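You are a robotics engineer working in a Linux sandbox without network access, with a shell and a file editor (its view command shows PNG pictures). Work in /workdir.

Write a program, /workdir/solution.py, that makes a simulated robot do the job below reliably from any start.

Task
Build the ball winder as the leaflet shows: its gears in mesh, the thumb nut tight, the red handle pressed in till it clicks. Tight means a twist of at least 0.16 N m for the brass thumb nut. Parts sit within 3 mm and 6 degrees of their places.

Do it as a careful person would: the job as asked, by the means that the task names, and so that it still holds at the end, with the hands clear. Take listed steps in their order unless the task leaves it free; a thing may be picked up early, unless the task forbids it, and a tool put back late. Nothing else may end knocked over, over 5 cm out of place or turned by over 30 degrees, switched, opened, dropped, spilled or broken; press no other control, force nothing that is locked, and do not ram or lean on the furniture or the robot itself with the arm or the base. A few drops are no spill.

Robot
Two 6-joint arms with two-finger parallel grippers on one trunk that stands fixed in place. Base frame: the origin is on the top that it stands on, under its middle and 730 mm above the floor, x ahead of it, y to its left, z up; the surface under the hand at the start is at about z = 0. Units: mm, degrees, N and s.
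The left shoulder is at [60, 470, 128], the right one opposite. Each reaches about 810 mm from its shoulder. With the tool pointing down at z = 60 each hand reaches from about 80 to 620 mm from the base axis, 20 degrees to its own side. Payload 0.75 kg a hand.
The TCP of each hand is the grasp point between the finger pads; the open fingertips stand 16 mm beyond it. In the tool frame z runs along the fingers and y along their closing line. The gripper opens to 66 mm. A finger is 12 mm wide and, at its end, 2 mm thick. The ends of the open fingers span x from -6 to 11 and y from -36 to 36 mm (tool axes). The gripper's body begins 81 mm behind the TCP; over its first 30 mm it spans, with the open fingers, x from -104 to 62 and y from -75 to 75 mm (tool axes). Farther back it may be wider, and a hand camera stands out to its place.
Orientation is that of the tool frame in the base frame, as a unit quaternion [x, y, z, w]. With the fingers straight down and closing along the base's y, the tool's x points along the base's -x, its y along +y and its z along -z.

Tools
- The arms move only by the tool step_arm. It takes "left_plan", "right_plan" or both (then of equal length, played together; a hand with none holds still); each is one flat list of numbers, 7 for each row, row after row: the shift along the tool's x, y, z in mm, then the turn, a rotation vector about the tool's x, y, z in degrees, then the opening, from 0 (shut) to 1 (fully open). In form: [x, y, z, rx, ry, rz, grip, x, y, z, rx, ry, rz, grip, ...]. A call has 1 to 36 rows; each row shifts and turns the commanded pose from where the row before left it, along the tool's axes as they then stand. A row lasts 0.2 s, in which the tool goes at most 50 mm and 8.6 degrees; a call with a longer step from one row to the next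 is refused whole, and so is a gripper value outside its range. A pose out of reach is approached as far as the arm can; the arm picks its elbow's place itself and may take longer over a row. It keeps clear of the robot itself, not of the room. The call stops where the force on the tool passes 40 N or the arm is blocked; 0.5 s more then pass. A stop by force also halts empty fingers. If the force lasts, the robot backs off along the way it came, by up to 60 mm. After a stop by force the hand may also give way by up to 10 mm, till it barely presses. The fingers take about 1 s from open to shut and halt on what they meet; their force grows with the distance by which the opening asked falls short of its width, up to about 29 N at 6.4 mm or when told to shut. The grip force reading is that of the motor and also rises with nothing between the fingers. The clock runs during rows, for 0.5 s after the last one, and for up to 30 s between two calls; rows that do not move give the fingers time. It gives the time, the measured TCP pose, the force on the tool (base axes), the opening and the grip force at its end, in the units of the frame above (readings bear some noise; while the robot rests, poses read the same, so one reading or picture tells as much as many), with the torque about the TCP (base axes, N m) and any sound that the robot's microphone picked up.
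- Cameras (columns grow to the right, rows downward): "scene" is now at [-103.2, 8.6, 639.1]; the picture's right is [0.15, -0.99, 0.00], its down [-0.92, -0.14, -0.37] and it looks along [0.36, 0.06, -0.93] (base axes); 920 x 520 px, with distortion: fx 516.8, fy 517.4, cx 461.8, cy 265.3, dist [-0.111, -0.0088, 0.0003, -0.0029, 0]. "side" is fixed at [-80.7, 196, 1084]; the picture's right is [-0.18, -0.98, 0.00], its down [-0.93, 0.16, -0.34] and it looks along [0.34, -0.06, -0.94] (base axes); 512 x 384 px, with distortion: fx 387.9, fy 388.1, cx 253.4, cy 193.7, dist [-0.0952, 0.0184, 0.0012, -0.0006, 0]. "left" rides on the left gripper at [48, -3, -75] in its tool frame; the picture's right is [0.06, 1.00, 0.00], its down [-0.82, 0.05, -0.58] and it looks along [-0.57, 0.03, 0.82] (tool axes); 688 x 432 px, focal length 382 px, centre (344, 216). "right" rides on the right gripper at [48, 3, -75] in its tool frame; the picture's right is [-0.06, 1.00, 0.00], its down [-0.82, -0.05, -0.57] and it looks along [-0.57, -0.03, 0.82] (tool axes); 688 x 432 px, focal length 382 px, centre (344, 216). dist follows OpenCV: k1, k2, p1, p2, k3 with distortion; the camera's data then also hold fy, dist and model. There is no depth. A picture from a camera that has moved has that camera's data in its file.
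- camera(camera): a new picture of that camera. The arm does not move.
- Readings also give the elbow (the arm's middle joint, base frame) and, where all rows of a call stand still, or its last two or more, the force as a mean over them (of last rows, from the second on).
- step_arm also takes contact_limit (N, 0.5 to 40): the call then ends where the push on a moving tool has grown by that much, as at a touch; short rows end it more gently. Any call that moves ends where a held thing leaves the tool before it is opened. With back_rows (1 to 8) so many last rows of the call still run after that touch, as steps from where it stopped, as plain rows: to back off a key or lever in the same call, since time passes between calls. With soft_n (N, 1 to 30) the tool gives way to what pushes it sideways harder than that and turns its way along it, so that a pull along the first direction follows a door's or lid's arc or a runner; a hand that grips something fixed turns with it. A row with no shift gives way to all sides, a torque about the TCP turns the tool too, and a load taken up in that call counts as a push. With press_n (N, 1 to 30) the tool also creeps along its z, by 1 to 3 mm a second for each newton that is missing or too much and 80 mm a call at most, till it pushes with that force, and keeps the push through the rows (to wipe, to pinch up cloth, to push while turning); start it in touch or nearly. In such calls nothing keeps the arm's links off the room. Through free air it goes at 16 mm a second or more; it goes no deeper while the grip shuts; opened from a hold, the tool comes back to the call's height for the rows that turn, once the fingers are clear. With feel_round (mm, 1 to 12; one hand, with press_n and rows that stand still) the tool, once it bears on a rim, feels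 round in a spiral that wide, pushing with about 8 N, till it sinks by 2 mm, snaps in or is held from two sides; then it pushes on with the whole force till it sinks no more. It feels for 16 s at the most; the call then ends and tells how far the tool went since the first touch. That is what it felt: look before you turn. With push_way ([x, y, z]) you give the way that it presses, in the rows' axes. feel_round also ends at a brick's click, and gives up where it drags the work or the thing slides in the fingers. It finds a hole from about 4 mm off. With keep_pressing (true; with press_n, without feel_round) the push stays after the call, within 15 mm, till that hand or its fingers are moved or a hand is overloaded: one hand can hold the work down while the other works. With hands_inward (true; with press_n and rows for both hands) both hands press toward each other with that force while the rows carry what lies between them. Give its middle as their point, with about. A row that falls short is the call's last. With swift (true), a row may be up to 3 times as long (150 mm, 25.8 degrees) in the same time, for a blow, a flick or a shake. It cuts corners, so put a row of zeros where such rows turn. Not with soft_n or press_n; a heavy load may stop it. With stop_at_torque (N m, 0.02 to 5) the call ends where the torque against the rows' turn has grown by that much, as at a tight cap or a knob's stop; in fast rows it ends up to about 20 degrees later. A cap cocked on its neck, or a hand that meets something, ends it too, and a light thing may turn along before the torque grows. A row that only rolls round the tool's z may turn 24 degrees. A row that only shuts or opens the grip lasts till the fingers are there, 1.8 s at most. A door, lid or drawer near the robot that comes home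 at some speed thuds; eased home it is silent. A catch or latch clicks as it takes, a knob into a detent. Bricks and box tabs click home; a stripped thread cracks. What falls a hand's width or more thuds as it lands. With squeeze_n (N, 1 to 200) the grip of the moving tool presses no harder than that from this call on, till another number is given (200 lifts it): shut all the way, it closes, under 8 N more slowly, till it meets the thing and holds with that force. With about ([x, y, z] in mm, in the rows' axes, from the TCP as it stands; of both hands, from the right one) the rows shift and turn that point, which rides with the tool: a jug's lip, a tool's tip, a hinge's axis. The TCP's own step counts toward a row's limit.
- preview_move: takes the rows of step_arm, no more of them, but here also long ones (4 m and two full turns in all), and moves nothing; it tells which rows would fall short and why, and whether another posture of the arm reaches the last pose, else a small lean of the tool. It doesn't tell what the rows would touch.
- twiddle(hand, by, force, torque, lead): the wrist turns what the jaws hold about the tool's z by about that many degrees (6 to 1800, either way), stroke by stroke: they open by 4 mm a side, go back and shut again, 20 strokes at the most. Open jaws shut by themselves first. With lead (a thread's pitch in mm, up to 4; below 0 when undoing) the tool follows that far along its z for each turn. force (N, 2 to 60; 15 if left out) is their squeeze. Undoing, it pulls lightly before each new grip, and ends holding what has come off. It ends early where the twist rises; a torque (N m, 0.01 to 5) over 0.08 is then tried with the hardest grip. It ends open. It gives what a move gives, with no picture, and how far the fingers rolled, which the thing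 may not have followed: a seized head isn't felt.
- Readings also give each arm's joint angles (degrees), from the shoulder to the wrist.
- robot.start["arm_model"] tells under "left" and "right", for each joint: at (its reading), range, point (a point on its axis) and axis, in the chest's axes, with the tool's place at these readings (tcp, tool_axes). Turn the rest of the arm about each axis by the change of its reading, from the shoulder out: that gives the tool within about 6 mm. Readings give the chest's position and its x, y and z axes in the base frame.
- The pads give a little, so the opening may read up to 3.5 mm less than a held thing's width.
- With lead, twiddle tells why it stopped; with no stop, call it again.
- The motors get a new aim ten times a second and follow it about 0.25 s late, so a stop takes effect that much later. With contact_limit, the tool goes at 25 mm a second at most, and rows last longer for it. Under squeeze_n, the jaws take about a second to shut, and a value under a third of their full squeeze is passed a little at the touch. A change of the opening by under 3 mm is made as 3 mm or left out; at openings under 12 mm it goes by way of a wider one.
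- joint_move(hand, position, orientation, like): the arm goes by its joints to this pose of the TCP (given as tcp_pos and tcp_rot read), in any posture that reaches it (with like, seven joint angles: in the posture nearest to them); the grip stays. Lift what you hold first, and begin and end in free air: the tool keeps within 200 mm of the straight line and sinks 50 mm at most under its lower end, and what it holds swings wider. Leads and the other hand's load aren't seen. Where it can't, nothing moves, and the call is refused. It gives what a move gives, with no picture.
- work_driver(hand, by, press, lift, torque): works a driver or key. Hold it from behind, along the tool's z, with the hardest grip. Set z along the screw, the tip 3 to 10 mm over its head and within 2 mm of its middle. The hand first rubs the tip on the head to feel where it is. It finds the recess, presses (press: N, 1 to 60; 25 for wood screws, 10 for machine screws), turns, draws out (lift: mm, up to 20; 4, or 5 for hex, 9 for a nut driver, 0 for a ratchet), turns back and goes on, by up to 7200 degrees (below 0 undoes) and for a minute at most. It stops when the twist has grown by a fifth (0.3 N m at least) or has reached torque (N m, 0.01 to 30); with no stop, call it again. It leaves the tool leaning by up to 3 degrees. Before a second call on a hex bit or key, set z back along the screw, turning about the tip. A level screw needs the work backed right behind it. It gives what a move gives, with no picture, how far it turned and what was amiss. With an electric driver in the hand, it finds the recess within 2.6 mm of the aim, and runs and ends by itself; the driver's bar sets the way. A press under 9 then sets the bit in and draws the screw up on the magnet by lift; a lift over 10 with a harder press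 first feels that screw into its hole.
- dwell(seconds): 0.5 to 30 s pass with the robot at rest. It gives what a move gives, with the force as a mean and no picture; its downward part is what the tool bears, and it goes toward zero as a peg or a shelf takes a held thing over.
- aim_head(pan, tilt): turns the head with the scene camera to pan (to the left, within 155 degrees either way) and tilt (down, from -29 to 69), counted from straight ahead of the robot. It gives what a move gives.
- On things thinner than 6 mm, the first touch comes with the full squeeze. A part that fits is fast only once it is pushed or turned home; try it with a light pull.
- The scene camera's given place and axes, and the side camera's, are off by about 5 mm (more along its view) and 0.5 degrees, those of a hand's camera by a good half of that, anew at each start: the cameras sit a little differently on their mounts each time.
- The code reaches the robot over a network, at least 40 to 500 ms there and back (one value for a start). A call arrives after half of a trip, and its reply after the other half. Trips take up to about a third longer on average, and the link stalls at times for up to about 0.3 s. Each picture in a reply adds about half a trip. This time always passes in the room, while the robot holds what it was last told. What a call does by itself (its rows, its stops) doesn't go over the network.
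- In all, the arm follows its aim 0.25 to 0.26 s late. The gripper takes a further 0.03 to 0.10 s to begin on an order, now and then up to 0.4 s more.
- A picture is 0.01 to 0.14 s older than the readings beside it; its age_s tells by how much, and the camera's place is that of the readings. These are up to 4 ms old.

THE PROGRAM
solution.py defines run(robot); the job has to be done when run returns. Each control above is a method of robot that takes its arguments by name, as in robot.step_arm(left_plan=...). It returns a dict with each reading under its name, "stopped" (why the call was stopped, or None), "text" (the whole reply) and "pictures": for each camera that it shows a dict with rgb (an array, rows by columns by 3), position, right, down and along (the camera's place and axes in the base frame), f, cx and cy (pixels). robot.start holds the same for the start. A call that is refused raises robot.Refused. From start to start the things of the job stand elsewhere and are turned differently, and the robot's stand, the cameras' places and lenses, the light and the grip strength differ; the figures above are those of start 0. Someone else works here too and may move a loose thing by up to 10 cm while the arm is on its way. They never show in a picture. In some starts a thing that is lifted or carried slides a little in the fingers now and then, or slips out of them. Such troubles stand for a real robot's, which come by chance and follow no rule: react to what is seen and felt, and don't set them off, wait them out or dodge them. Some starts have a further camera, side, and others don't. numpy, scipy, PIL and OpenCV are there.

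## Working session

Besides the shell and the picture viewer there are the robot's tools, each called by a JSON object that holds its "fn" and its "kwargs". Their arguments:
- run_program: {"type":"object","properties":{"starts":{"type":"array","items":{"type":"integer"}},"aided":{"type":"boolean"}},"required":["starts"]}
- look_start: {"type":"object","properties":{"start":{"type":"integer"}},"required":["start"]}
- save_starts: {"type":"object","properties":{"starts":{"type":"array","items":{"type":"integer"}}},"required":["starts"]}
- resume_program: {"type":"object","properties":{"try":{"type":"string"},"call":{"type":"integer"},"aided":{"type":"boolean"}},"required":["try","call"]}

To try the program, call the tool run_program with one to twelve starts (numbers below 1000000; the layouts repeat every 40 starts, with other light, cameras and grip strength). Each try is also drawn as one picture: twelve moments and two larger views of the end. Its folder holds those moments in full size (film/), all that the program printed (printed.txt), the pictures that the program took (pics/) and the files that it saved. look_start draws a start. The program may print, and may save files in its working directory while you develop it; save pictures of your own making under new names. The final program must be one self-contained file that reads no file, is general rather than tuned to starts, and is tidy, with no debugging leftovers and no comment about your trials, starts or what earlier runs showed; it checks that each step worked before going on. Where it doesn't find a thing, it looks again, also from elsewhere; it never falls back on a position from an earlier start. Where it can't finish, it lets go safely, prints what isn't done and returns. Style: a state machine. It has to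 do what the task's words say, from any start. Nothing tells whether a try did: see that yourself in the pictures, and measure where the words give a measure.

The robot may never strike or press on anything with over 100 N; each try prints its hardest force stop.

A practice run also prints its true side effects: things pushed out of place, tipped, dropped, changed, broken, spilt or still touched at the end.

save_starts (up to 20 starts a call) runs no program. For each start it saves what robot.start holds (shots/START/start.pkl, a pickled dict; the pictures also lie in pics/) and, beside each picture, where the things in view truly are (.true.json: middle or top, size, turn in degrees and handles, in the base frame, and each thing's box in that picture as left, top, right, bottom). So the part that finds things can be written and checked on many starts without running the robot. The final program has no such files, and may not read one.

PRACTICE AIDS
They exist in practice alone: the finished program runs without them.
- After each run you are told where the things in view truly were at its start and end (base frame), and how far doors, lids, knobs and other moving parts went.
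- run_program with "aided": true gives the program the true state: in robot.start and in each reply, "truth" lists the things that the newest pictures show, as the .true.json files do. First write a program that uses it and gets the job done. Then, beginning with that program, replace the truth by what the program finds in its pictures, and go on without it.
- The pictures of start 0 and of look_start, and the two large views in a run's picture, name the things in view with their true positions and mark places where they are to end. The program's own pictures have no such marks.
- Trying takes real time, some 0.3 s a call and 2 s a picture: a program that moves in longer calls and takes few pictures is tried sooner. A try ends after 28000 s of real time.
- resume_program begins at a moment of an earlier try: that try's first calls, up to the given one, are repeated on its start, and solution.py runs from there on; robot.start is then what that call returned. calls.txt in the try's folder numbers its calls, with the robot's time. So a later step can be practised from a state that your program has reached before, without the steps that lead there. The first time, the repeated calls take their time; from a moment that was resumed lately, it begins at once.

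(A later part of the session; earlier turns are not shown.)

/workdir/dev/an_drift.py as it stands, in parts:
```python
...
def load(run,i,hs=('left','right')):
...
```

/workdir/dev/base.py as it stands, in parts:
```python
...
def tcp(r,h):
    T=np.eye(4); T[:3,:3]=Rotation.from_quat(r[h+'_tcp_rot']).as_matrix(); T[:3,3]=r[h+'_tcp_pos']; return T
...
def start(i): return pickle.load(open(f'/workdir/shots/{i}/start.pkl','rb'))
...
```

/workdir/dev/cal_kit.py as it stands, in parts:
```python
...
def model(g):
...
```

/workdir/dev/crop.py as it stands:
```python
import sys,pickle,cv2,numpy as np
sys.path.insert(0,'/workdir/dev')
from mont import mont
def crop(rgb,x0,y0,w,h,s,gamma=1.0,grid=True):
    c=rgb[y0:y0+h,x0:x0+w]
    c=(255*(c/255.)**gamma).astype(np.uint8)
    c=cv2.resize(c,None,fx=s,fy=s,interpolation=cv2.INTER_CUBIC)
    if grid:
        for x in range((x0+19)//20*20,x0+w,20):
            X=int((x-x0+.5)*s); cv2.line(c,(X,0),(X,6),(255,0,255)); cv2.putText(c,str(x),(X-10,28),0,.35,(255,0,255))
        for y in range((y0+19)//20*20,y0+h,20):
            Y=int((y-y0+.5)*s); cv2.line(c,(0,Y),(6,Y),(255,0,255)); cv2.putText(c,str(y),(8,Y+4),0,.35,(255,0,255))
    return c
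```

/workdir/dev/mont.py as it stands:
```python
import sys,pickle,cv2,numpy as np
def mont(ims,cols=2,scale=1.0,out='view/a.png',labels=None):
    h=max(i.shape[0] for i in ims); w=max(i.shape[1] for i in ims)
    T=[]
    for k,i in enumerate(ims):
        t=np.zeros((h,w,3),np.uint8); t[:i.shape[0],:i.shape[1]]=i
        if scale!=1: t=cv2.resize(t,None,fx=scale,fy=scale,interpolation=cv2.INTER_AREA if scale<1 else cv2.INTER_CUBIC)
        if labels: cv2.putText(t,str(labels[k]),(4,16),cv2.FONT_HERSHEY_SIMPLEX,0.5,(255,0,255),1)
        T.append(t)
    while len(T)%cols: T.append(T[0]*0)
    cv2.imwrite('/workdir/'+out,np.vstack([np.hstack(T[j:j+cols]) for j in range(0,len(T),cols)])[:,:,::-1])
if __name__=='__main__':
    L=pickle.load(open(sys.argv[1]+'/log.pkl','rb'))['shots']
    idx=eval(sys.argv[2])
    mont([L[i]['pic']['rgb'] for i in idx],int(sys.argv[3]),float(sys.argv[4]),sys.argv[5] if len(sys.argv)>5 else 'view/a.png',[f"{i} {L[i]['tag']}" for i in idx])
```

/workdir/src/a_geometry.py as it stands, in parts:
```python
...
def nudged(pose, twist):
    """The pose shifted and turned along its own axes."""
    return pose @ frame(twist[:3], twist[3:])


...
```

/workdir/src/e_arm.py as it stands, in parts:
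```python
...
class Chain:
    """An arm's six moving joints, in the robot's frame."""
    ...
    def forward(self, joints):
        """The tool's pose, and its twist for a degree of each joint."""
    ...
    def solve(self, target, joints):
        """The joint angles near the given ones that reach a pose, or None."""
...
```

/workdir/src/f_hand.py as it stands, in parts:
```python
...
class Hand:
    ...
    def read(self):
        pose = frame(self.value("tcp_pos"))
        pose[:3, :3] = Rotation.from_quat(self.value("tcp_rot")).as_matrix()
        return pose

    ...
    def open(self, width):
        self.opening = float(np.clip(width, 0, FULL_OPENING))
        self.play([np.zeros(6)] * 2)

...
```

```bash
cd /workdir; cat src/e_arm.py src/f_hand.py src/g_bench.py
```

```text
# ---------------------------------------------------------------- the arm's build

def finger_outline(width):
    """The edges of the fingers that a hand camera sees, in the tool's frame."""
    edges = []
    for side in (1, -1):
        near, far, root, outer, back = (np.array([x, side * (y + width / 2), z]) for x, y, z in (
            (7.0, 0, 16.6), (-1.8, 0, 16.5), (-22.06, 5.65, -39.1), (8.2, 2.6, 15.4), (16.2, 19.5, -24.0)))
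        edges += [line(near, far + (1, 0, 0), (0, -side, 0), DARK, 1.0),
                  line(0.97 * far + 0.03 * root, root, (0, -side, 0), DARK, 2.4),
                  line(outer, back, (1, 0, 0.5), DARK, 2.2)]
    return np.vstack(edges)


def finger_cover(shot, mount, width):
    """The pixels that the fingers cover, with a margin."""
    cover = np.zeros((shot.height, shot.width), np.uint8)
    blade = [(8.2, 0, 16.6), (-1.8, 0, 16.5), (-26, 6.7, -50), (-26, 25, -50), (18.5, 25, -35), (8.2, 2.2, 16.6)]
    knuckle = [(x, y, z) for x, z in ((28, -42), (30, -55), (10, -62), (20, -35)) for y in (5, 28)]
    for side in (1, -1):
        for piece in (blade, knuckle):
            corners = (np.array(piece) + (0, width / 2, 0)) * (1, side, 1)
            pixels = np.round(shot.project(carry(inverse(mount), corners))).astype(np.int32)
            cv2.fillConvexPoly(cover, cv2.convexHull(pixels), 1)
    return cv2.dilate(cover, np.ones((11, 11), np.uint8))


def hand_points(width):
    """Points on the fingers, then on the gripper's body and cameras, in the tool's frame."""
    fingers = [(x, side * (width / 2 + y), z)
               for z in (16, 10, 3, -5, -14, -24, -38, -52, -66)
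               for x in np.linspace(max(-2 - 0.37 * (16 - z), -26), min(8 + 0.25 * (16 - z), 30), 4)
               for y in (0.1 * (16 - z), min(2 + 0.44 * (16 - z), 28)) for side in (1, -1)]
    rail = [(x, y, z) for x in (-24, 0, 24) for y in np.linspace(-76, 76, 9) for z in (-80, -100, -125)]
    cameras = [(x, y, z) for y in (-26, 0, 26)
               for x, z in ((44, -70), (63, -70), (63, -95), (-45, -90), (-65, -90), (-85, -90),
                            (-105, -90), (-105, -115), (-105, -140))]
    wrist = [(*(48 * heading(angle))[:2], z) for angle in range(0, 360, 45) for z in (-150, -190, -230)]
    return np.array(fingers), np.array(rail + cameras + wrist)


class Chain:
    """An arm's six moving joints, in the robot's frame."""

    def __init__(self, model, reading):
        self.used = [k for k, axis in enumerate(model["axis"]) if np.any(axis)]
        chest = frame(reading["chest position"])
        self.points = carry(chest, model["point"])[self.used]
        self.axes = unit(np.array(model["axis"])[self.used])
        self.at = np.array(model["at"])[self.used]
        self.range = np.array(model["range"])[self.used]
        self.tool = chest @ frame(model["tcp"])
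        self.tool[:3, :3] = Rotation.from_matrix(np.transpose(model["tool_axes"])).as_matrix()

    def forward(self, joints):
        """The tool's pose, and its twist for a degree of each joint."""
        pose, points, axes = np.eye(4), [], []
        for point, axis, angle in zip(self.points, self.axes, joints - self.at):
            points.append(carry(pose, point))
            axes.append(pose[:3, :3] @ axis)
            turn = frame(turn=axis * angle)
            turn[:3, 3] = point - turn[:3, :3] @ point
            pose = pose @ turn
        pose = pose @ self.tool
        points, axes = carry(inverse(pose), points), np.array(axes) @ pose[:3, :3]
        return pose, np.hstack([np.radians(np.cross(points, axes)), axes]).T

    def solve(self, target, joints):
        """The joint angles near the given ones that reach a pose, or None."""
        weights = np.array([1, 1, 1, 4, 4, 4.0])
        for _ in range(30):
            pose, jacobian = self.forward(joints)
            miss = twist_of(inverse(pose) @ target) * weights
            if np.linalg.norm(miss) < 0.02:
                return joints
            jacobian = jacobian * weights[:, None]
            step = np.linalg.solve(jacobian.T @ jacobian + 0.01 * np.eye(6), jacobian.T @ miss)
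            joints = joints + step / max(1, np.abs(step).max() / 25)
        return None

    def posture(self, target):
        """Joint angles with the elbow up that reach a pose well inside their ranges, or None."""
        wrist = carry(target, (0, 0, -200))
        swivel = bearing(wrist - self.points[0])
        joints = self.solve(target, np.array([swivel, 10, 85, 0, 85, wrap(swivel - bearing(-target[:3, 0] + target[:3, 2]))]))
        if joints is None:
            return None
        joints[5] = wrap(joints[5])
        inside = np.all((joints > self.range[:, 0] + 6) & (joints < self.range[:, 1] - 6))
        return joints if inside and joints[2] > 22 and joints[4] > 8 and abs(joints[3]) < 100 else None
# ---------------------------------------------------------------- the hands

class Setback(Exception):
    """A step did not work; the message says how."""


class Drift:
    """Learns, as a Gaussian process over the joint angles, how the tool lies off its reading."""

    STEADY = np.diag(np.square([0.7] * 6 + [3, 3, 3, 3, 3, 3.5] + [8, 8, 2, 0.3, 0.3, 0.8]))
    SMOOTH = np.diag(np.square([0.1, 0.2, 0.25, 0.3, 0.3, 0.4]))
    LOCAL = np.diag(np.square([0.4, 0.4, 0.5, 0.2, 0.2, 0.2]))
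    SINGLE = np.diag(np.square([0.2, 0.2, 0.3, 0.08, 0.08, 0.08]))

    def __init__(self, chain):
        self.chain, self.sites, self.evidence, self.pull = chain, [], [], []
        self.mix, self.weights = np.zeros((0, 0)), np.zeros(0)

    def site(self, joints):
        pose, jacobian = self.chain.forward(joints)
        back, outer = pose[:3, :3].T, np.zeros((6, 6))
        outer[:3, :3] = outer[3:, 3:] = back
        outer[:3, 3:] = np.radians(back @ np.cross(np.eye(3), pose[:3, 3]).T)
        return joints, np.hstack([jacobian, np.eye(6), outer])

    def kernel(self, left, right):
        (qa, a), (qb, b) = (map(np.array, zip(*sites)) for sites in (left, right))
        apart = np.sum(((qa[:, None] - qb) * (1, 1, 1, 1, 1, 0.5)) ** 2, 2)[:, None, :, None]
        steady = np.einsum("iak,jbk->iajb", a @ self.STEADY, b)
        smooth = np.einsum("iak,jbk->iajb", a[..., :6] @ self.SMOOTH, b[..., :6])
        total = steady + smooth * np.exp(-apart / 2400) + self.LOCAL[:, None] * np.exp(-apart / 200)
        return total.reshape(6 * len(left), -1)

    def expect(self, joints):
        """The tool's twist off its reading at these joint angles, and its covariance."""
        here = [self.site(joints)]
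        covariance = self.kernel(here, here) + self.SINGLE
        if not self.sites:
            return np.zeros(6), covariance
        link = self.kernel(here, self.sites)
        return link @ self.weights, covariance - link @ self.mix @ link.T

    def learn(self, joints, fit):
        """Takes in a fit that was made round the expected twist."""
        twist, covariance = self.expect(joints)
        self.pull.append(fit.evidence @ (twist + fit.x) + np.linalg.solve(covariance, fit.x))
        self.evidence.append(fit.evidence)
        self.sites.append(self.site(joints))
        for notes in (self.pull, self.evidence, self.sites):
            del notes[3:-50]
        evidence = block_diag(*self.evidence)
        kernel = self.kernel(self.sites, self.sites) + np.kron(np.eye(len(self.sites)), self.SINGLE)
        gain = np.linalg.inv(np.eye(len(kernel)) + evidence @ kernel)
        self.mix, self.weights = gain @ evidence, gain @ np.concatenate(self.pull)


class Hand:
    """One arm with its gripper and camera. Its poses are true poses in the kit's frame."""

    # How far each joint trails its aim through friction.
    SLACK = np.array([0.12, 0.85, 0.4, 0.18, 0.22, 0.18])

    def __init__(self, bench, side):
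        self.bench, self.side = bench, side
        self.chain = Chain(bench.reading["arm_model"][side], bench.reading)
        self.drift = Drift(self.chain)
        self.mount = inverse(self.read) @ Shot(bench.picture(side)).pose
        self.aim, self.slack = self.joints, np.zeros(6)
        self.opening, self.grey = FULL_OPENING, None
        self.load = self.held = None

    def value(self, name):
        return self.bench.reading[f"{self.side}_{name}"]

    @property
    def read(self):
        pose = frame(self.value("tcp_pos"))
        pose[:3, :3] = Rotation.from_quat(self.value("tcp_rot")).as_matrix()
        return pose

    @property
    def joints(self):
        angles = np.array(self.value("joint angles"))[self.chain.used]
        exact = self.chain.solve(self.read, angles)
        return angles if exact is None else exact

    @property
    def pose(self):
        return nudged(inverse(self.bench.kit) @ self.read, self.drift.expect(self.joints)[0])

    @property
    def width(self):
        return self.value("grip_width")

    def joints_for(self, target):
        """The joint readings at which the tool truly is at a pose, or None."""
        joints = self.chain.posture(self.bench.kit @ target)
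        if joints is None:
            return None
        twist = self.drift.expect(joints)[0]
        return self.chain.solve(self.bench.kit @ target @ inverse(frame(twist[:3], twist[3:])), joints)

    # -- moving

    def play(self, rows, **options):
        """Runs rows of six numbers at the present opening; tells why they stopped, if they did."""
        for first in range(0, len(rows), 36):
            plan = [float(v) for row in rows[first:first + 36] for v in (*row, self.opening / FULL_OPENING)]
            stopped = self.bench.call("step_arm", **{f"{self.side}_plan": plan}, **options)["stopped"]
            if stopped or "press_n" in options:
                self.lose_aim()
                return stopped
        return None

    def lose_aim(self):
        self.aim, self.slack = self.joints, np.zeros(6)

    def rows_to(self, targets, step):
        """Rows along straight lines through the targets that also take up the joints' slack."""
        rows, joints, forward = [], self.joints, lambda angles: self.chain.forward(angles)[0]
        for target in targets:
            start, end = joints, self.joints_for(target)
            if end is None:
                raise Setback(f"the {self.side} arm cannot reach there")
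            first, last = forward(start), forward(end)
            length = np.linalg.norm(last[:3, 3] - first[:3, 3])
            turn = max(np.abs(end - start).max(), np.linalg.norm(turn_of(inverse(first) @ last)))
            count = int(max(length / step, turn / 4.5)) + 1
            for share in np.arange(1, count + 1) / count:
                share -= 0.4 * np.sin(2 * np.pi * share) / (2 * np.pi)
                pose = forward(start + share * (end - start))
                pose[:3, 3] = first[:3, 3] + share * (last[:3, 3] - first[:3, 3])
                reached = self.chain.solve(pose, joints)
                if reached is None:
                    raise Setback(f"the {self.side} arm finds no way there")
                slack = np.clip(self.slack + 6 * (reached - joints), -self.SLACK, self.SLACK)
                aim = self.aim + reached - joints + slack - self.slack
                rows += split_row(inverse(forward(self.aim)) @ forward(aim))
                self.aim, self.slack, joints = aim, slack, reached
        return rows

    def glide(self, *targets, step=28.0, **options):
        aim, slack = self.aim, self.slack
        try:
            rows = self.rows_to(targets, step)
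        except Setback:
            self.aim, self.slack = aim, slack
            raise
        return self.play(rows + [np.zeros(6)], **options)

    def settle(self, target, point=(0, 0, 0), across=0.8, along=1.5, tries=6):
        """Corrects the tool until a point of it is this near its target, across and along the tool."""
        for left in range(tries, -1, -1):
            off = inverse(target) @ self.pose
            miss = carry(off, point) - point
            if np.hypot(miss[0], miss[1]) < across and abs(miss[2]) < along and np.linalg.norm(turn_of(off)) < 1.0:
                return True
            if not left or self.glide(target, step=10):
                return False

    def open(self, width):
        self.opening = float(np.clip(width, 0, FULL_OPENING))
        self.play([np.zeros(6)] * 2)

    # -- seeing

    def find_mount(self):
        """Fits the camera's seat on the gripper to the edges of the open fingers."""
        shot, edges, fits = Shot(self.bench.picture(self.side)), finger_outline(self.width), []
        for depth in (-7, -3.5, 0, 3.5, 7):
            guess = nudged(self.mount, (0, 0, depth, 0, 0, 0))
            fit = fit_outlines([(shot, lambda x: inverse(nudged(guess, x)), lambda pose: edges)],
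                               np.diag([2, 2, 3, 0.3, 0.3, 0.3]) ** 2, (12, 8, 5, 3, 2), 20)
            fits.append(Sighting(nudged(guess, fit.x), fit.support))
        return max(fits, key=lambda sighting: sighting.quality)

    def look(self):
        """A picture with its true pose, found from the kit's edges where these show."""
        shot, joints = Shot(self.bench.picture(self.side)), self.joints
        shot.blocked = finger_cover(shot, self.mount, self.width)
        tool, covariance = self.pose, self.drift.expect(joints)[1]
        doubt = np.sqrt(np.diag(covariance))
        search = int(min(6 * np.hypot(doubt[:2].max(), 3 * doubt[3:5].max()), 70))
        solids = self.bench.loads() + self.bench.standing()
        fit = fit_kit(shot, lambda x: nudged(tool, x) @ self.mount, covariance, solids,
                      *(((20, 12, 8, 5, 3, 2), search) if search > 12 else ((6, 4, 3, 2), 0)))
        shot.anchored = fit.support > 0.6 and fit.count > 25
        if shot.anchored:
            self.drift.learn(joints, fit)
        shot.pose = self.pose @ self.mount
        if self.grey is None and shot.anchored:
            self.grey = mat_grey(shot, FIXTURES + solids)
        return shot


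def split_row(step):
    """A step as one row, or as several where it is too long for one."""
    twist = twist_of(step)
    count = int(max(np.linalg.norm(twist[:3]) / 48, np.linalg.norm(twist[3:]) / 8.3)) + 1
    turn = frame(turn=-twist[3:] / count)[:3, :3]
    return [np.r_[np.linalg.matrix_power(turn, k) @ twist[:3], twist[3:]] / count for k in range(count)]
# ---------------------------------------------------------------- the bench

class Bench:
    """The robot's link, and what is known about the things round it."""

    def __init__(self, robot):
        self.robot, self.reading = robot, robot.start
        self.kit = np.eye(4)
        self.poses = {}
        self.hands = []
        self.left, self.right = self.hands = [Hand(self, "left"), Hand(self, "right")]

    def call(self, name, **arguments):
        self.reading = getattr(self.robot, name)(**arguments)
        return self.reading

    def picture(self, camera):
        return self.robot.camera(camera=camera)["pictures"][camera]

    def other(self, hand):
        return self.right if hand is self.left else self.left

    def standing(self, but=None):
        """The solids of the parts that lie or sit somewhere."""
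        return [solid for part, pose in self.poses.items() if part is not but for solid in placed(pose, part.solids)]

    def loads(self):
        return [solid for hand in self.hands if hand.load for solid in placed(hand.pose @ hand.held, hand.load.solids)]

    def obstacles(self, but=None):
        """All that a hand must keep clear of, the ground aside."""
        body = [drum(58, 0, 60), drum(38, 0, 700, -5, 0)]
        for hand in self.hands:
            x, y = hand.chain.points[0, :2]
            body += [drum(105, 0, 22, x, y), drum(72, 0, 190, x, y)]
        return [BASE, HOLDER] + POSTS + placed(inverse(self.kit), body) + self.standing(but)

    def clearance(self, poses, points, solids):
        """The least gap, for each pose of a tool, between its points and the solids or the back."""
        cloud = np.vstack([carry(pose, points) for pose in poses])
        gap = np.minimum(gaps(solids, cloud), np.maximum(gaps([BACKDROP], cloud), 0) + 8)
        return gap.reshape(len(poses), -1).min(1)

    def travel(self, hand, target, step=28.0):
        """Takes a hand up, across and down to a pose, no higher than the way needs."""
        start, end = hand.pose, hand.joints_for(target)
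        if end is None:
            raise Setback(f"the {hand.side} arm cannot reach there")
        points = np.vstack(hand_points(hand.width))
        if hand.load:
            points = np.vstack([points, carry(hand.held, hand.load.hull)])
        way, first = [], hand.joints
        for share in np.linspace(0, 1, 25):
            pose = inverse(self.kit) @ hand.chain.forward(first + share * (end - first))[0]
            pose[:3, 3] = start[:3, 3] + share * (target[:3, 3] - start[:3, 3])
            way.append(pose)
        solids = self.obstacles() + [BOARD, TABLE]
        for level in np.arange(min(start[2, 3], target[2, 3]), 330, 12.0):
            raised = [shifted(pose, max(level - pose[2, 3], 0) * UP) for pose in way]
            cloud = np.vstack([carry(pose, points) for pose in raised])
            if gaps(solids, cloud).min() > 16:
                break
        stops = [shifted(pose, (level - pose[2, 3]) * UP) for pose in (start, target) if level > pose[2, 3] + 3]
        if level > start[2, 3] + 3 and hand.joints_for(stops[0]) is None:
            stops = stops[1:]
        stopped = hand.glide(*stops, target, step=step)
        if stopped:
            raise Setback(f"the {hand.side} arm was stopped: {stopped}")

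    def park(self, hand):
        """Takes a hand out of the way, to its own side."""
        shoulder = hand.chain.points[0]
        place = shoulder * (1, 1, 0) + (160, -0.04 * shoulder[1], 230)
        target = inverse(self.kit) @ hand_pose(place, 0)
        if np.linalg.norm(hand.pose[:3, 3] - target[:3, 3]) > 30:
            self.travel(hand, target)

    def overview(self):
        """A picture from the head with its true pose, or None if the kit does not show in it."""
        shot = Shot(self.picture("scene"))
        given = inverse(self.kit) @ shot.pose
        fit = fit_kit(shot, lambda x: nudged(given, x), np.diag([5, 5, 8, 1, 1, 1.0]) ** 2,
                      self.standing(), search=12)
        shot.pose = nudged(given, fit.x)
        return shot if fit.support > 0.5 else None
```

```bash
cd /workdir; cat solution.py; cat dev/base.py dev/dbg.py dev/show.py
```

```text
exec(open('/workdir/dev/base.py').read()); exec(open('/workdir/dev/dbg.py').read())
def run(robot):
    try: work(robot)
    finally: save()
def work(robot):
    b=Bench(robot)
    for h in b.hands:
        p=h.read[:3,3]; sh=h.chain.points[0]
        h.glide(shifted(h.read,(min(240-p[0],0),0,max(250-p[2],0))))
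        h.glide(hand_pose(sh*(1,1,0)+(160,-.04*sh[1],250),0))
    b.call('aim_head',pan=0,tilt=67)
    b.kit=find_kit(Shot(b.picture('scene'))); say('kit',twist_of(b.kit))
    S=b.overview(); PICS[-1]['pose']=S.pose; grey=mat_grey(S,FIXTURES)
    b.poses[GUIDE]=frame((105,245,11))
    for p in PARTS[:-1]:
        s=find_part(p,S,grey,FIXTURES); note(p,s); b.poses[p]=s.pose
    g=b.poses[GEAR]; h=b.left if g[1,3]>0 else b.right; sg=1 if h is b.left else -1
    for k,(y,yaw) in enumerate(((70,-80),(20,-10),(-20,-150))):
        b.travel(h,hand_pose((0,sg*y,165),sg*yaw))
        if k==0:
            m=h.find_mount(); say('mount',twist_of(inverse(h.mount)@m.pose),m.quality); h.mount=m.pose
        h.look()
    del b.poses[GEAR]
    def grasp(g): return shifted(hand_pose(g[:3,3]+30*UP,sg*-80),(0,0,0))@frame((-2,0,0))
    h.opening=42
    b.travel(h,grasp(g)@frame((10,0,-60)))
    S=h.look(); s=find_part(GEAR,S,h.grey,FIXTURES,g[:3,3]); note(GEAR,s); g=s.pose
    h.glide(grasp(g)@frame((0,0,-20))); h.settle(grasp(g)@frame((0,0,-20)))
    S=h.look(); s=find_part(GEAR,S,h.grey,FIXTURES,g[:3,3]); note(GEAR,s); g=s.pose
    def off(T,pt=(0,0,0)): o=inverse(T)@h.pose; return np.r_[carry(o,pt)-pt,turn_of(o)]
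    T=grasp(g); h.glide(T,step=8); say('down',off(T))
    for k in range(4):
        if h.settle(T,tries=0): break
        h.glide(T); say('settle',off(T))
    h.open(0); say('width',h.width,h.value('gripper_force'),off(T))
    h.load=GEAR; h.held=inverse(h.pose)@g
    def see():
        S=h.look(); s=match_near(GEAR,[h.pose@h.held],S,FIXTURES,6,(2,2,2,4,4,4)); note(GEAR,s)
        new=inverse(h.pose)@s.pose; say('      in hand change',twist_of(inverse(h.held)@new)); h.held=new
    see(); h.glide(shifted(h.pose,25*UP)); see()
    def tool_at(z):
        part=h.pose@h.held; part=swing(part[:3,2],UP)@part; part[:3,3]=(0,GEAR_Y,z); return part@inverse(h.held)
    b.travel(h,shifted(tool_at(59.5),20*UP)); see()
    pt=h.held[:3,3]
    T=tool_at(63)
    for k in range(8): h.glide(T,step=8); say('settle',off(T,pt))
    see(); T=tool_at(63); bias=np.zeros(3)
    for k in range(6):
        h.glide(shifted(T,12*UP-bias),shifted(T,-bias),step=8); e=carry(h.pose,pt)-carry(T,pt); bias=bias+.7*e; say('repeat',e,bias)
    see(); T=tool_at(63); h.settle(T,pt); say('off',off(T,pt))
    h.glide(tool_at(50),step=3,contact_limit=6); say('insert',(h.pose@h.held)[:3,3],h.value('force')); 
    h.play([np.zeros(6)]*3); say('still',(h.pose@h.held)[:3,3],h.value('force')); see()
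    h.play([np.zeros(6)]*3,press_n=6,feel_round=4); say('felt',(h.pose@h.held)[:3,3],h.value('force')); see()
    h.play([np.zeros(6)]*3); say('still',(h.pose@h.held)[:3,3],h.value('force'))
    h.open(42); h.load=None; say('open',h.pose[:3,3])
    T=shifted(h.pose,40*UP); h.glide(T); say('up',off(T)); S=h.look()
    s=match_near(GEAR,[frame((0,GEAR_Y,WASHER_TOP))@x for x in stances(GEAR,[0])],S,FIXTURES,6,(2,2,2,4,4,4)); note(GEAR,s)
import numpy as np, cv2, pickle, sys, json, glob, time, os
from scipy.optimize import least_squares
np.set_printoptions(precision=2,suppress=True,linewidth=200)
sys.path.insert(0,'/workdir/dev')
from mont import mont
from crop import crop
for _f in sorted(glob.glob('/workdir/src/*.py')): exec(compile(open(_f).read(),_f,'exec'))
def tcp(r,h):
    T=np.eye(4); T[:3,:3]=Rotation.from_quat(r[h+'_tcp_rot']).as_matrix(); T[:3,3]=r[h+'_tcp_pos']; return T
def draw(rgb,shot,outl,col=(0,255,0),s=1,rad=14):
    im=rgb
    uv=shot.project(outl[:,:3])
    for u,v in uv:
        if -50<u<2000 and -50<v<2000: cv2.circle(im,(int(((u+.5)*s-.5)*16),int(((v+.5)*s-.5)*16)),rad,col,-1,cv2.LINE_AA,4)
    return im
def big(rgb,s=1,gamma=.75):
    return cv2.resize((255*(rgb/255.)**gamma).astype(np.uint8),None,fx=s,fy=s,interpolation=cv2.INTER_CUBIC)
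def start(i): return pickle.load(open(f'/workdir/shots/{i}/start.pkl','rb'))
def truth(i): return {x['name']:x for f in glob.glob(f'/workdir/shots/{i}/pics/*.true.json') for x in json.load(open(f))['things']}
TN={'small gear':'small gear','crank wheel':'crank wheel','thumb nut':'brass thumb nut','spindle':'yarn spindle','handle':'crank handle','yarn guide':'yarn guide'}
# instrumentation for development runs (exec'd after the sources)
LOG=[]; PICS=[]; _tf=open('trace.txt','w')
def say(*a): print(*a,file=_tf,flush=True)
_call=Bench.call; _pic=Bench.picture; _look=Hand.look; NCALL=[0]
def call(self,name,**k):
    r=_call(self,name,**k); NCALL[0]+=1
    LOG.append((name,k,{a:b for a,b in r.items() if a!='pictures'}))
    extra=[l for l in r['text'].split('\n') if not l.startswith(('t:','left','right','chest','head','truth'))]
    if extra or r['stopped']: say(f'   [{NCALL[0]} t={r["t"]}]',name,{a:b for a,b in k.items() if 'plan' not in a},r['stopped'],' / '.join(extra)[:500])
    return r
def picture(self,cam):
    r=self.robot.camera(camera=cam); NCALL[0]+=1; p=r['pictures'][cam]
    PICS.append(dict(cam=cam,pic=p,r={a:b for a,b in self.reading.items() if a not in('pictures','text')},truth=r.get('truth'),call=NCALL[0],poses={q.name:T for q,T in self.poses.items()},kit=self.kit,fits=[])); return p
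def look(self):
    before=self.pose; s=_look(self); PICS[-1].update(pose=s.pose,mount=self.mount,anchored=s.anchored,load=self.load and self.load.name,held=self.held)
    say(f'   [{NCALL[0]}] pic {len(PICS)-1} {self.side} anchored={s.anchored} shift',twist_of(inverse(before)@self.pose),'at',self.pose[:3,3].round(1)); return s
Bench.call=call; Bench.picture=picture; Hand.look=look
def note(part,s,tag=''):
    if s.pose is None: say('     ',tag,part.name,'none'); return
    PICS[-1]['fits'].append((part.name,s.pose,s.quality))
    say('     ',tag,part.name,'q%.2f'%s.quality,s.pose[:3,3].round(1),'tilt %.1f'%angle_between(s.pose[:3,2],UP),'yaw %.1f'%bearing(s.pose[:3,0]))
def save(): pickle.dump(dict(log=LOG,pics=PICS),open('log.pkl','wb'))
exec(open('/workdir/dev/base.py').read())
run=sorted(glob.glob(f'/workdir/runs/{sys.argv[1]}*'))[-1]
P=pickle.load(open(run+'/log.pkl','rb'))['pics']; BY={p.name:p for p in PARTS}; ims=[]; idx=list(eval(sys.argv[2]))
for i in idx:
    v=P[i]; S=Shot(v['pic']); im=big(v['pic']['rgb'])
    if 'pose' in v:
        S.pose=v['pose']; back=inverse(S.pose)
        if v['cam']!='scene': S.blocked=finger_cover(S,v['mount'],v['r'][v['cam']+'_grip_width'])
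        sol=[s for n,T,q in v['fits'] for s in placed(T,BY[n].solids)]+[s for n,T in v['poses'].items() for s in placed(T,BY[n].solids)]
        e=moved(back,kit_edges(S.pose[:3,3],sol)); draw(im,S,e[S.sees(e[:,:3])],(255,0,255))
        for n,T,q in v['fits']:
            e=moved(back@T,part_edges(BY[n],S.pose[:3,3],T,FIXTURES)); draw(im,S,e[S.sees(e[:,:3])])
    ims.append(im if v['cam']!='scene' else cv2.resize(im,(688,389),interpolation=cv2.INTER_AREA))
mont(ims,int(sys.argv[3]) if len(sys.argv)>3 else 3,float(sys.argv[4]) if len(sys.argv)>4 else 1.0,labels=[f"{i} {P[i]['cam']}" for i in idx])
```

```bash
cd /workdir; cat runs/008_start0/trace.txt; cat runs/008_start0/calls.txt | tail -40 | cut -c1-200; cat dev/an_tau.py; ls runs/008_start0 runs/008_start0/film
```

```text
kit [141.72  31.23   0.     0.     0.    -0.15]
       small gear q0.75 [ 113.4 -170.1    8.8] tilt 0.0 yaw 0.6
       spindle q0.66 [-20.4 257.6   8.8] tilt 0.0 yaw 0.1
       crank wheel q0.80 [   5.2 -230.2    8.8] tilt 0.1 yaw 6.0
       thumb nut q0.93 [ 89.3 -89.2   8.9] tilt 0.0 yaw 0.0
       handle q0.87 [ 86.  207.8  14.1] tilt 85.2 yaw -48.1
mount [-0.23  0.2   2.35 -0.2  -0.34  0.08] 0.8605445161813036
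   [12] pic 5 right anchored=True shift [-2.78  3.74 -1.57 -1.02  0.54 -4.53] at [ -2.3 -64.2 156.9]
   [14] pic 6 right anchored=True shift [-0.55  0.87  0.86  1.26  0.3  -0.19] at [  0.1 -20.  164.9]
   [16] pic 7 right anchored=True shift [ 0.08 -1.86  0.45  0.06 -0.25 -0.15] at [  1.2  21.7 164.5]
   [18] pic 8 right anchored=True shift [ 0.48  0.83 -0.11 -0.05 -0.11  0.11] at [ 109.4 -178.4   98.9]
       small gear q0.77 [ 113.  -169.6    8.3] tilt 0.1 yaw 0.7
   [21] pic 9 right anchored=True shift [ 0.01  0.08  0.09 -0.01  0.   -0.  ] at [ 113.2 -167.9   57.8]
       small gear q0.79 [ 112.9 -169.6    8.9] tilt 0.0 yaw 0.8
down [ 0.57  1.24 -0.54  0.    0.01  0.1 ]
settle [ 0.22 -0.74 -0.33  0.08 -0.08 -0.38]
width 20.9 28.8 [-0.34 -1.05 -0.32  0.07 -0.24 -0.38]
   [25] pic 10 right anchored=False shift [0. 0. 0. 0. 0. 0.] at [ 114.3 -167.4   39.2]
       small gear q0.76 [ 113.9 -169.5    8.9] tilt 0.3 yaw 0.8
      in hand change [ 1.05 -0.01  0.06  0.13  0.25  0.  ]
   [27] pic 11 right anchored=True shift [-0.    0.02  0.01 -0.    0.01 -0.01] at [ 113.4 -169.1   61.4]
       small gear q0.73 [ 112.9 -171.2   30.7] tilt 0.6 yaw 0.8
      in hand change [ 0.11  0.32 -0.47  0.35 -0.15  0.03]
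   [29] pic 12 right anchored=True shift [ 0.36 -0.05  0.06  0.02  0.06  0.04] at [ -0.6   5.7 109.7]
       small gear q0.67 [-0.6  4.1 78.1] tilt 0.1 yaw 0.6
      in hand change [ 0.07  0.4  -0.94  0.09  0.26 -0.07]
settle [ 1.44  0.26 -0.26  0.15  0.44  0.28]
settle [ 1.07  0.4   2.64 -0.02  0.12 -0.12]
settle [ 0.14 -0.01 -0.84  0.06  0.2   0.28]
settle [0.48 0.41 1.75 0.14 0.11 0.04]
settle [ 1.57  0.51  2.32 -0.18  0.28 -0.37]
settle [ 0.07 -0.25 -0.73  0.14  0.11  0.2 ]
settle [0.26 1.45 0.84 0.14 0.12 0.04]
settle [ 1.91 -0.35  0.43 -0.17  0.45  0.03]
   [38] pic 13 right anchored=True shift [ 0.07 -0.29  0.01 -0.01  0.02  0.01] at [ 0.5  2.6 94.2]
       small gear q0.62 [ 0.3  0.7 62.4] tilt 0.4 yaw 0.5
      in hand change [-0.03  0.12 -0.2   0.16  0.01 -0.03]
repeat [ 0.66  0.12 -0.29] [ 0.46  0.09 -0.2 ]
repeat [-1.03  1.7   4.6 ] [-0.26  1.27  3.02]
repeat [ 0.32 -1.3  -0.87] [-0.04  0.36  2.41]
repeat [-0.84 -0.14 -1.54] [-0.63  0.27  1.33]
repeat [ 1.53 -2.03 -4.45] [ 0.45 -1.16 -1.78]
repeat [-1.19  1.87  4.43] [-0.38  0.15  1.32]
   [45] pic 14 right anchored=True shift [-0.01 -0.07 -0.01 -0.03 -0.01  0.01] at [-1.   6.2 99.3]
       small gear q0.66 [-1.1  4.6 67.4] tilt 0.1 yaw 0.2
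      in hand change [ 0.07 -0.   -0.05 -0.1  -0.03 -0.06]
off [-0.7   0.31 -0.68  0.1  -0.26  0.34]
insert [ 0.36  2.96 54.66] [0.1, 1.4, 3.8]
still [ 0.36  2.96 54.56] [0.1, 1.8, 4.8]
   [52] pic 15 right anchored=True shift [ 0.03  0.02 -0.13 -0.03  0.02 -0.01] at [ 0.2  4.3 86.6]
       small gear q0.65 [ 0.3  2.8 55. ] tilt 0.6 yaw 0.1
      in hand change [ 0.   -0.14  0.33 -0.17 -0.27  0.02]
   [53 t=95.4] step_arm {'press_n': 6, 'feel_round': 4} None the right tool went since the first touch: [-0.1, -0.1, -0.3]
felt [-0.17  3.63 37.54] [8.1, 26.6, 9.4]
   [54] pic 16 right anchored=True shift [ 0.13 -0.31  0.12  0.04 -0.04  0.07] at [-0.   4.2 69. ]
       small gear q0.56 [ 0.1  2.8 37.4] tilt 0.9 yaw -1.1
      in hand change [-0.05 -0.69  0.02 -1.14 -0.17 -0.6 ]
still [ 0.08  2.58 37.42] [8.2, 25.2, 9.6]
open [ 1.24  0.66 69.04]
up [ 6.36  8.16 16.94 -0.41  2.79 -0.57]
   [58] pic 17 right anchored=True shift [-0.01 -0.11 -0.17 -0.   -0.04  0.  ] at [-7.5 -3.8 92. ]
       small gear q0.71 [-0.6  2.1 38.1] tilt 0.6 yaw 2.3
19 37.7 s step_arm
20 38.8 s step_arm
21 39.0 s camera
22 40.6 s step_arm
23 41.7 s step_arm
24 43.2 s step_arm
25 43.4 s camera
26 44.6 s step_arm
27 44.8 s camera
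28 48.6 s step_arm
29 48.8 s camera
30 50.2 s step_arm
31 51.4 s step_arm
32 52.5 s step_arm
33 53.5 s step_arm
34 54.6 s step_arm
35 55.8 s step_arm
36 56.9 s step_arm
37 58.0 s step_arm
38 58.1 s camera
39 60.0 s step_arm
40 61.6 s step_arm
41 63.1 s step_arm
42 64.8 s step_arm
43 66.5 s step_arm
44 68.4 s step_arm
45 68.6 s camera
46 69.8 s step_arm
47 70.9 s step_arm
48 72.0 s step_arm
49 73.1 s step_arm
50 75.5 s step_arm
51 76.8 s step_arm
52 77.0 s camera
53 95.4 s step_arm
54 95.5 s camera
55 97.0 s step_arm
56 98.5 s step_arm
57 99.7 s step_arm
58 99.9 s camera
exec(open('/workdir/dev/base.py').read())
def analyse(G,model,h,r0):
    C=Chain(model[h],r0); cmd=tcp(r0,h); X=[];Y=[];Q=[]
    for n,k,r in G:
        if n!='step_arm' and n!='dwell': continue
        if 'press_n' in k or r['stopped']: break
        for row in np.reshape(k.get(h+'_plan',[]),(-1,7)): cmd=nudged(cmd,row[:6])
        T=tcp(r,h); q=C.solve(T,np.array(r[h+'_joint angles'])[C.used]); qc=C.solve(cmd,q); J=C.forward(q)[1]
        F=np.array(r.get(h+'_mean force') or r[h+'_force']); W=np.r_[T[:3,:3].T@F/1000*180/np.pi,T[:3,:3].T@np.array(r[h+'_torque'])]
        X.append(qc-q); Y.append(J.T@W); Q.append(q)
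    X=np.array(X);Y=np.array(Y)
    for j in range(6):
        A=np.c_[Y[3:,j],np.ones(len(Y)-3)]; c=np.linalg.lstsq(A,X[3:,j],rcond=None)[0]; print(j,'deg/Nm %.3f off %.2f resid %.3f spread %.3f'%(c[0],c[1],np.std(A@c-X[3:,j]),np.std(X[3:,j])),'tau',np.percentile(Y[3:,j],[5,95]))
    return X,Y,Q
for s in (1,2,3):
    L=pickle.load(open(f'runs/006_start{s}/log.pkl','rb')); print(s); analyse([g[:3] for g in L['log']],L['model'],'right',start(s))
L=pickle.load(open(f'runs/008_start0/log.pkl','rb')); X,Y,Q=analyse(L['log'],start(0)['arm_model'],'right',start(0))
for x,y in zip(X,Y): print(x,y)
runs/008_start0:
calls.txt
film
film.png
log.pkl
pics
printed.txt
solution.py
trace.txt

runs/008_start0/film:
00_0s.png
01_6s.png
02_10s.png
03_19s.png
04_24s.png
05_38s.png
06_43s.png
07_55s.png
08_60s.png
09_67s.png
10_95s.png
11_100s.png
```

View /workdir/start0/pics/000_scene.png

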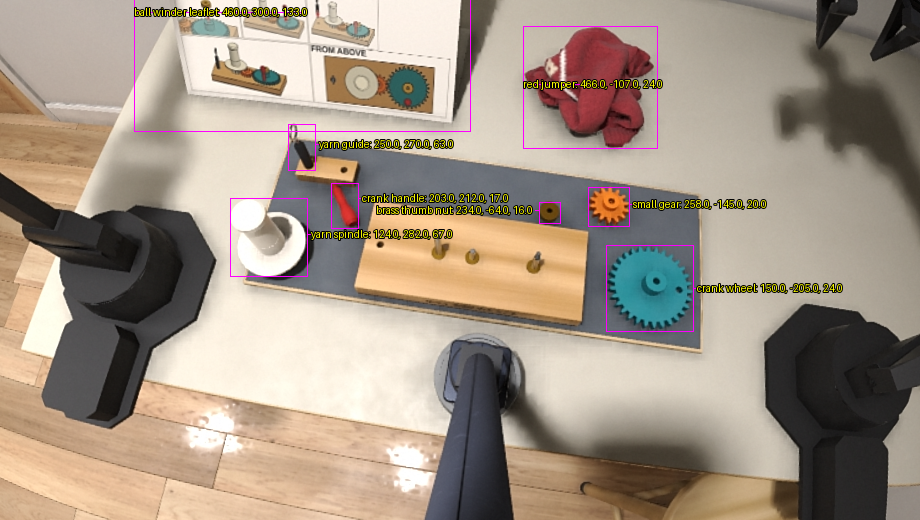

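```bash
cd /workdir; cat > dev/an_tau2.py <<'E'
exec(open('/workdir/dev/base.py').read())
def collect(G,model,h,r0):
    C=Chain(model[h],r0); cmd=tcp(r0,h); out=[]
    for n,k,r in G:
        if n!='step_arm' and n!='dwell': continue
        if 'press_n' in k or r['stopped'] or 'contact_limit' in k: break
        for row in np.reshape(k.get(h+'_plan',[]),(-1,7)): cmd=nudged(cmd,row[:6])
        T=tcp(r,h); q=C.solve(T,np.array(r[h+'_joint angles'])[C.used]); qc=C.solve(cmd,q); J=C.forward(q)[1]
        R=T[:3,:3]; Jb=np.vstack([R@J[:3]/1000*180/np.pi,R@J[3:]])
        out.append((qc-q,Jb,np.array(r[h+'_force']),np.array(r[h+'_torque']),q))
    return out
L=pickle.load(open(f'runs/008_start0/log.pkl','rb'))
print(L['log'][-5][2]['text'])
D=collect(L['log'],start(0)['arm_model'],'right',start(0))
for d,J,F,T,q in D: print(d,F,T,'|',J[:3].T@F,'|',J.T@np.r_[F,T])
E
python3 dev/an_tau2.py
```

```text
t: 76.8
left_tcp_pos: [219.8, 452.4, 248.9]
left_tcp_rot: [0.0, 1.0, 0.0, 0.0]
left_force: [5.8, 0.4, 5.8]
left_mean force: [6.79, 0.57, 6.3]
left_torque: [-0.06, 0.3, -0.07]
left_grip_width: 66.0
left_gripper_force: 0.1
left_joint angles: [6.4, -37.5, 0.0, 118.6, 0.0, 99.0, 6.3]
left_elbow: [-75.0, 485.1, 401.9]
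right_tcp_pos: [144.5, 32.8, 85.6]
right_tcp_rot: [-0.61, 0.792, -0.007, 0.015]
right_force: [0.1, 1.8, 4.8]
right_mean force: [0.18, 1.88, 4.39]
right_torque: [-0.28, -0.04, 0.02]
right_grip_width: 20.7
right_gripper_force: 29.2
right_joint angles: [81.2, 33.2, 0.0, 68.5, -1.8, 77.8, 6.3]
right_elbow: [93.1, -258.1, 345.9]
right joints allow a turn about the tool's z of: [160.0, -180.0]
chest position: [-0.1, -0.0, 128.0]
chest axes: [[1.0, 0.0, 0.0], [0.0, 1.0, 0.0], [0.0, 0.0, 1.0]]
head pan, tilt: [0.0, 67.1]
[ 0.01  0.03 -0.03 -0.    0.    0.01] [2.5 0.4 1.1] [-0.16  0.12  0.  ] | [-0.27  0.08 -0.62 -0.17 -0.47 -0.  ] | [-0.27  0.27 -0.44 -0.25 -0.29  0.  ]
[ 0.01  0.03 -0.03 -0.    0.    0.01] [0.8 0.8 1. ] [-0.17  0.16 -0.03] | [ 0.09 -0.11 -0.43  0.06 -0.22 -0.  ] | [ 0.06  0.11 -0.2  -0.02  0.01  0.03]
[ 0.11 -0.9   0.81  0.18 -0.14  0.17] [7.8 4.8 5.8] [ 0.19 -0.24 -0.01] | [-0.33  0.26 -2.77 -0.27 -1.8  -0.  ] | [-0.34 -0.04 -3.07 -0.28 -2.1   0.01]
[ 0.05 -0.19  0.17 -0.31 -0.38 -0.31] [7.2 2.2 5.4] [-0.12  0.27 -0.04] | [ 0.21  0.04 -2.73  0.28 -1.48 -0.  ] | [ 0.17  0.32 -2.45  0.18 -1.2   0.04]
[-0.24  0.01 -0.24  0.72  0.08 -0.51] [ -1.6 -13.4  -3. ] [ 0.31  0.03 -0.03] | [-0.41  0.95  4.12 -0.14  2.68  0.  ] | [-0.44  0.65  3.82 -0.05  2.38  0.04]
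[-0.06  0.01 -0.11  0.64 -0.25 -0.15] [-2.1 -8.9 -0.5] [-0.1  -0.07  0.  ] | [ 0.25 -0.09  2.02  0.11  1.82  0.  ] | [ 0.25 -0.    2.11  0.02  1.91  0.  ]
[-0.13  0.01 -0.11  0.59 -0.14 -0.54] [ -3.1 -20.4  -6.2] [ 0.27 -0.14 -0.03] | [-0.13  2.52  5.43 -0.01  4.14 -0.  ] | [-0.16  2.23  5.14 -0.11  3.85  0.03]
[-0.45 -1.49  0.41  0.66 -0.32 -0.31] [ 6.5 10.8  0.2] [-0.27  0.07  0.05] | [ 0.03 -0.46 -4.1  -0.01 -2.52 -0.  ] | [ 0.08 -0.19 -3.83 -0.1  -2.25 -0.05]
[-0.02  0.56  0.19  0.33 -0.03 -0.16] [0.9 1.1 5. ] [-0.19  0.17 -0.06] | [-0.08 -2.02 -1.81 -0.05 -0.3  -0.  ] | [-0.14 -1.77 -1.56  0.02 -0.04  0.06]
[ 0.    0.31 -0.34  0.36  0.05 -0.21] [ -5.6 -10.6  -0.9] [ 0.27 -0.13  0.05] | [-0.26  1.2   4.43 -0.08  2.39  0.  ] | [-0.21  0.9   4.14 -0.08  2.09 -0.04]
[-0.11  0.48  0.32  0.41 -0.38 -0.51] [0.2 0.7 4.4] [-0.18  0.14 -0.02] | [ 0.07 -1.75 -1.37  0.02 -0.15 -0.  ] | [ 0.05 -1.53 -1.14  0.05  0.08  0.02]
[-0.21  0.53 -0.48  0.32 -0.18 -0.23] [-6.1 -9.1  0.8] [-0.19  0.06  0.01] | [0.2  0.68 3.8  0.12 2.18 0.  ] | [ 0.21  0.87  3.99  0.07  2.38 -0.01]
[-0.17  0.52 -0.45  0.24 -0.04 -0.14] [-4.  -6.6  2.4] [-0.26  0.13  0.  ] | [ 0.   -0.23  2.22  0.02  1.54  0.  ] | [ 0.    0.06  2.51 -0.    1.83 -0.  ]
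[ 0.17 -1.57 -0.49  0.11  0.09  0.41] [ 1.8  2.5 -6.6] [ 0.12 -0.04  0.01] | [-0.09  2.32  0.65 -0.03 -0.61 -0.  ] | [-0.08  2.2   0.53 -0.02 -0.74 -0.01]
[-0.04 -0.06  0.55  0.37 -0.19  0.15] [0.8 1.5 4.8] [-0.26  0.13  0.02] | [-0.28 -2.48 -1.82 -0.14 -0.33 -0.  ] | [-0.26 -2.21 -1.54 -0.05 -0.05 -0.03]
[-0.29 -0.13  0.72  0.47 -0.66 -0.24] [-0.1  2.3  3.8] [-0.28  0.06  0.  ] | [ 0.24 -2.01 -1.69  0.07 -0.45 -0.  ] | [ 0.24 -1.72 -1.41  0.08 -0.16 -0.01]
[-0.27 -0.55  0.18  0.75 -0.17 -0.38] [1.7 7.5 2.9] [-0.28 -0.07  0.01] | [-0.22 -1.76 -2.82 -0.12 -1.53 -0.  ] | [-0.21 -1.49 -2.56 -0.23 -1.27 -0.02]
[-0.15 -0.61 -0.23  0.4  -0.12 -0.26] [ -1.4 -12.3  -2.4] [ 0.29  0.02 -0.02] | [-0.34  1.64  3.83 -0.08  2.47  0.  ] | [-0.36  1.35  3.55 -0.01  2.19  0.03]
[-0.07 -1.4   0.36  0.56 -0.31 -0.71] [ 2.7 11.9  1.9] [-0.3   0.12 -0.01] | [-0.35 -1.41 -3.67 -0.19 -2.43 -0.  ] | [-0.36 -1.09 -3.35 -0.11 -2.12  0.  ]
[-0.23 -1.88 -0.88  0.62  0.37 -0.21] [ 0.3  0.8 -6.3] [ 0.27 -0.01  0.02] | [-0.08  3.17  1.64 -0.01 -0.17 -0.  ] | [-0.06  2.9   1.38  0.02 -0.44 -0.01]
[ 0.02 -2.01 -0.61  0.36  0.13 -0.02] [ 1.6  5.4 -3.8] [-0.12  0.09  0.03] | [-0.35  1.75 -0.28 -0.13 -1.11 -0.  ] | [-0.32  1.88 -0.15 -0.07 -0.98 -0.03]
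[-0.15 -2.19  0.18  0.81 -0.26 -0.6 ] [ 2.5 16.8  0.1] [-0.26  0.04 -0.02] | [ 0.14 -0.65 -4.34  0.   -3.39 -0.  ] | [ 0.12 -0.38 -4.08  0.   -3.13  0.01]
[-0.23 -2.18  0.08  0.58 -0.22 -0.4 ] [ 0.1  1.1 -5.6] [ 0.3  -0.17 -0.03] | [ 0.04  2.81  1.37  0.04 -0.22 -0.  ] | [ 0.01  2.48  1.05 -0.07 -0.55  0.04]
[-0.06 -0.38 -0.14  0.6  -0.14 -0.16] [1.6 5.5 1.4] [-0.28  0.14 -0.06] | [-0.34 -0.91 -1.85 -0.16 -1.14 -0.  ] | [-0.4  -0.61 -1.56 -0.06 -0.84  0.05]
[-0.22 -0.05  0.17  0.88 -0.1  -0.13] [-0.3  3.5  3. ] [-0.29 -0.05  0.  ] | [ 0.44 -1.63 -1.75  0.14 -0.69 -0.  ] | [ 0.44 -1.35 -1.47  0.05 -0.41 -0.01]
[-0.36  0.13  0.28  0.65 -0.22 -0.18] [0.4 1.8 4.9] [-0.26  0.15 -0.02] | [-0.05 -2.56 -1.92 -0.05 -0.37 -0.  ] | [-0.07 -2.28 -1.64  0.06 -0.09  0.01]
[-0.18  0.09  0.53  0.63 -0.42 -0.07] [0.9 1.9 4.6] [-0.28  0.1   0.02] | [-0.29 -2.42 -1.87 -0.14 -0.4  -0.  ] | [-0.27 -2.12 -1.58 -0.09 -0.11 -0.03]
[ 0.    0.04  0.02  0.49 -0.06  0.03] [1.  3.8 4.2] [-0.29  0.15 -0.02] | [-0.17 -2.28 -2.24 -0.11 -0.78 -0.  ] | [-0.19 -1.97 -1.93 -0.   -0.47  0.01]
[ 0.04  0.09  0.45  0.63 -0.37 -0.12] [-0.5  1.8  4.1] [-0.32 -0.04  0.05] | [ 0.4  -2.15 -1.64  0.13 -0.34 -0.  ] | [ 0.45 -1.84 -1.33  0.04 -0.04 -0.06]
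[-0.21 -1.3   0.33  0.58 -0.4  -0.09] [ 1.8 13.   2.1] [-0.28  0.16 -0.02] | [ 0.2  -1.55 -3.96  0.02 -2.62 -0.  ] | [ 0.18 -1.25 -3.66  0.13 -2.32  0.01]
[-0.23 -2.06 -0.18  0.92 -0.31 -0.27] [ 0.4  0.4 -4.9] [ 0.12 -0.11  0.04] | [-0.17  2.49  1.34 -0.04 -0.09 -0.  ] | [-0.13  2.35  1.2  -0.14 -0.22 -0.04]
[-0.19 -2.24  0.44  0.43  0.04 -0.27] [ 2.5 17.3 -0.2] [ 0.2  -0.12 -0.01] | [ 0.19 -0.53 -4.39  0.03 -3.49 -0.  ] | [ 0.18 -0.75 -4.61 -0.05 -3.71  0.01]
[ 0.02 -2.15 -0.25  0.27 -0.14 -0.27] [ 2.4 12.5 -2.4] [-0.25  0.11 -0.01] | [-0.16  0.8  -2.5  -0.09 -2.54 -0.  ] | [-0.17  1.06 -2.24 -0.02 -2.27  0.  ]
```

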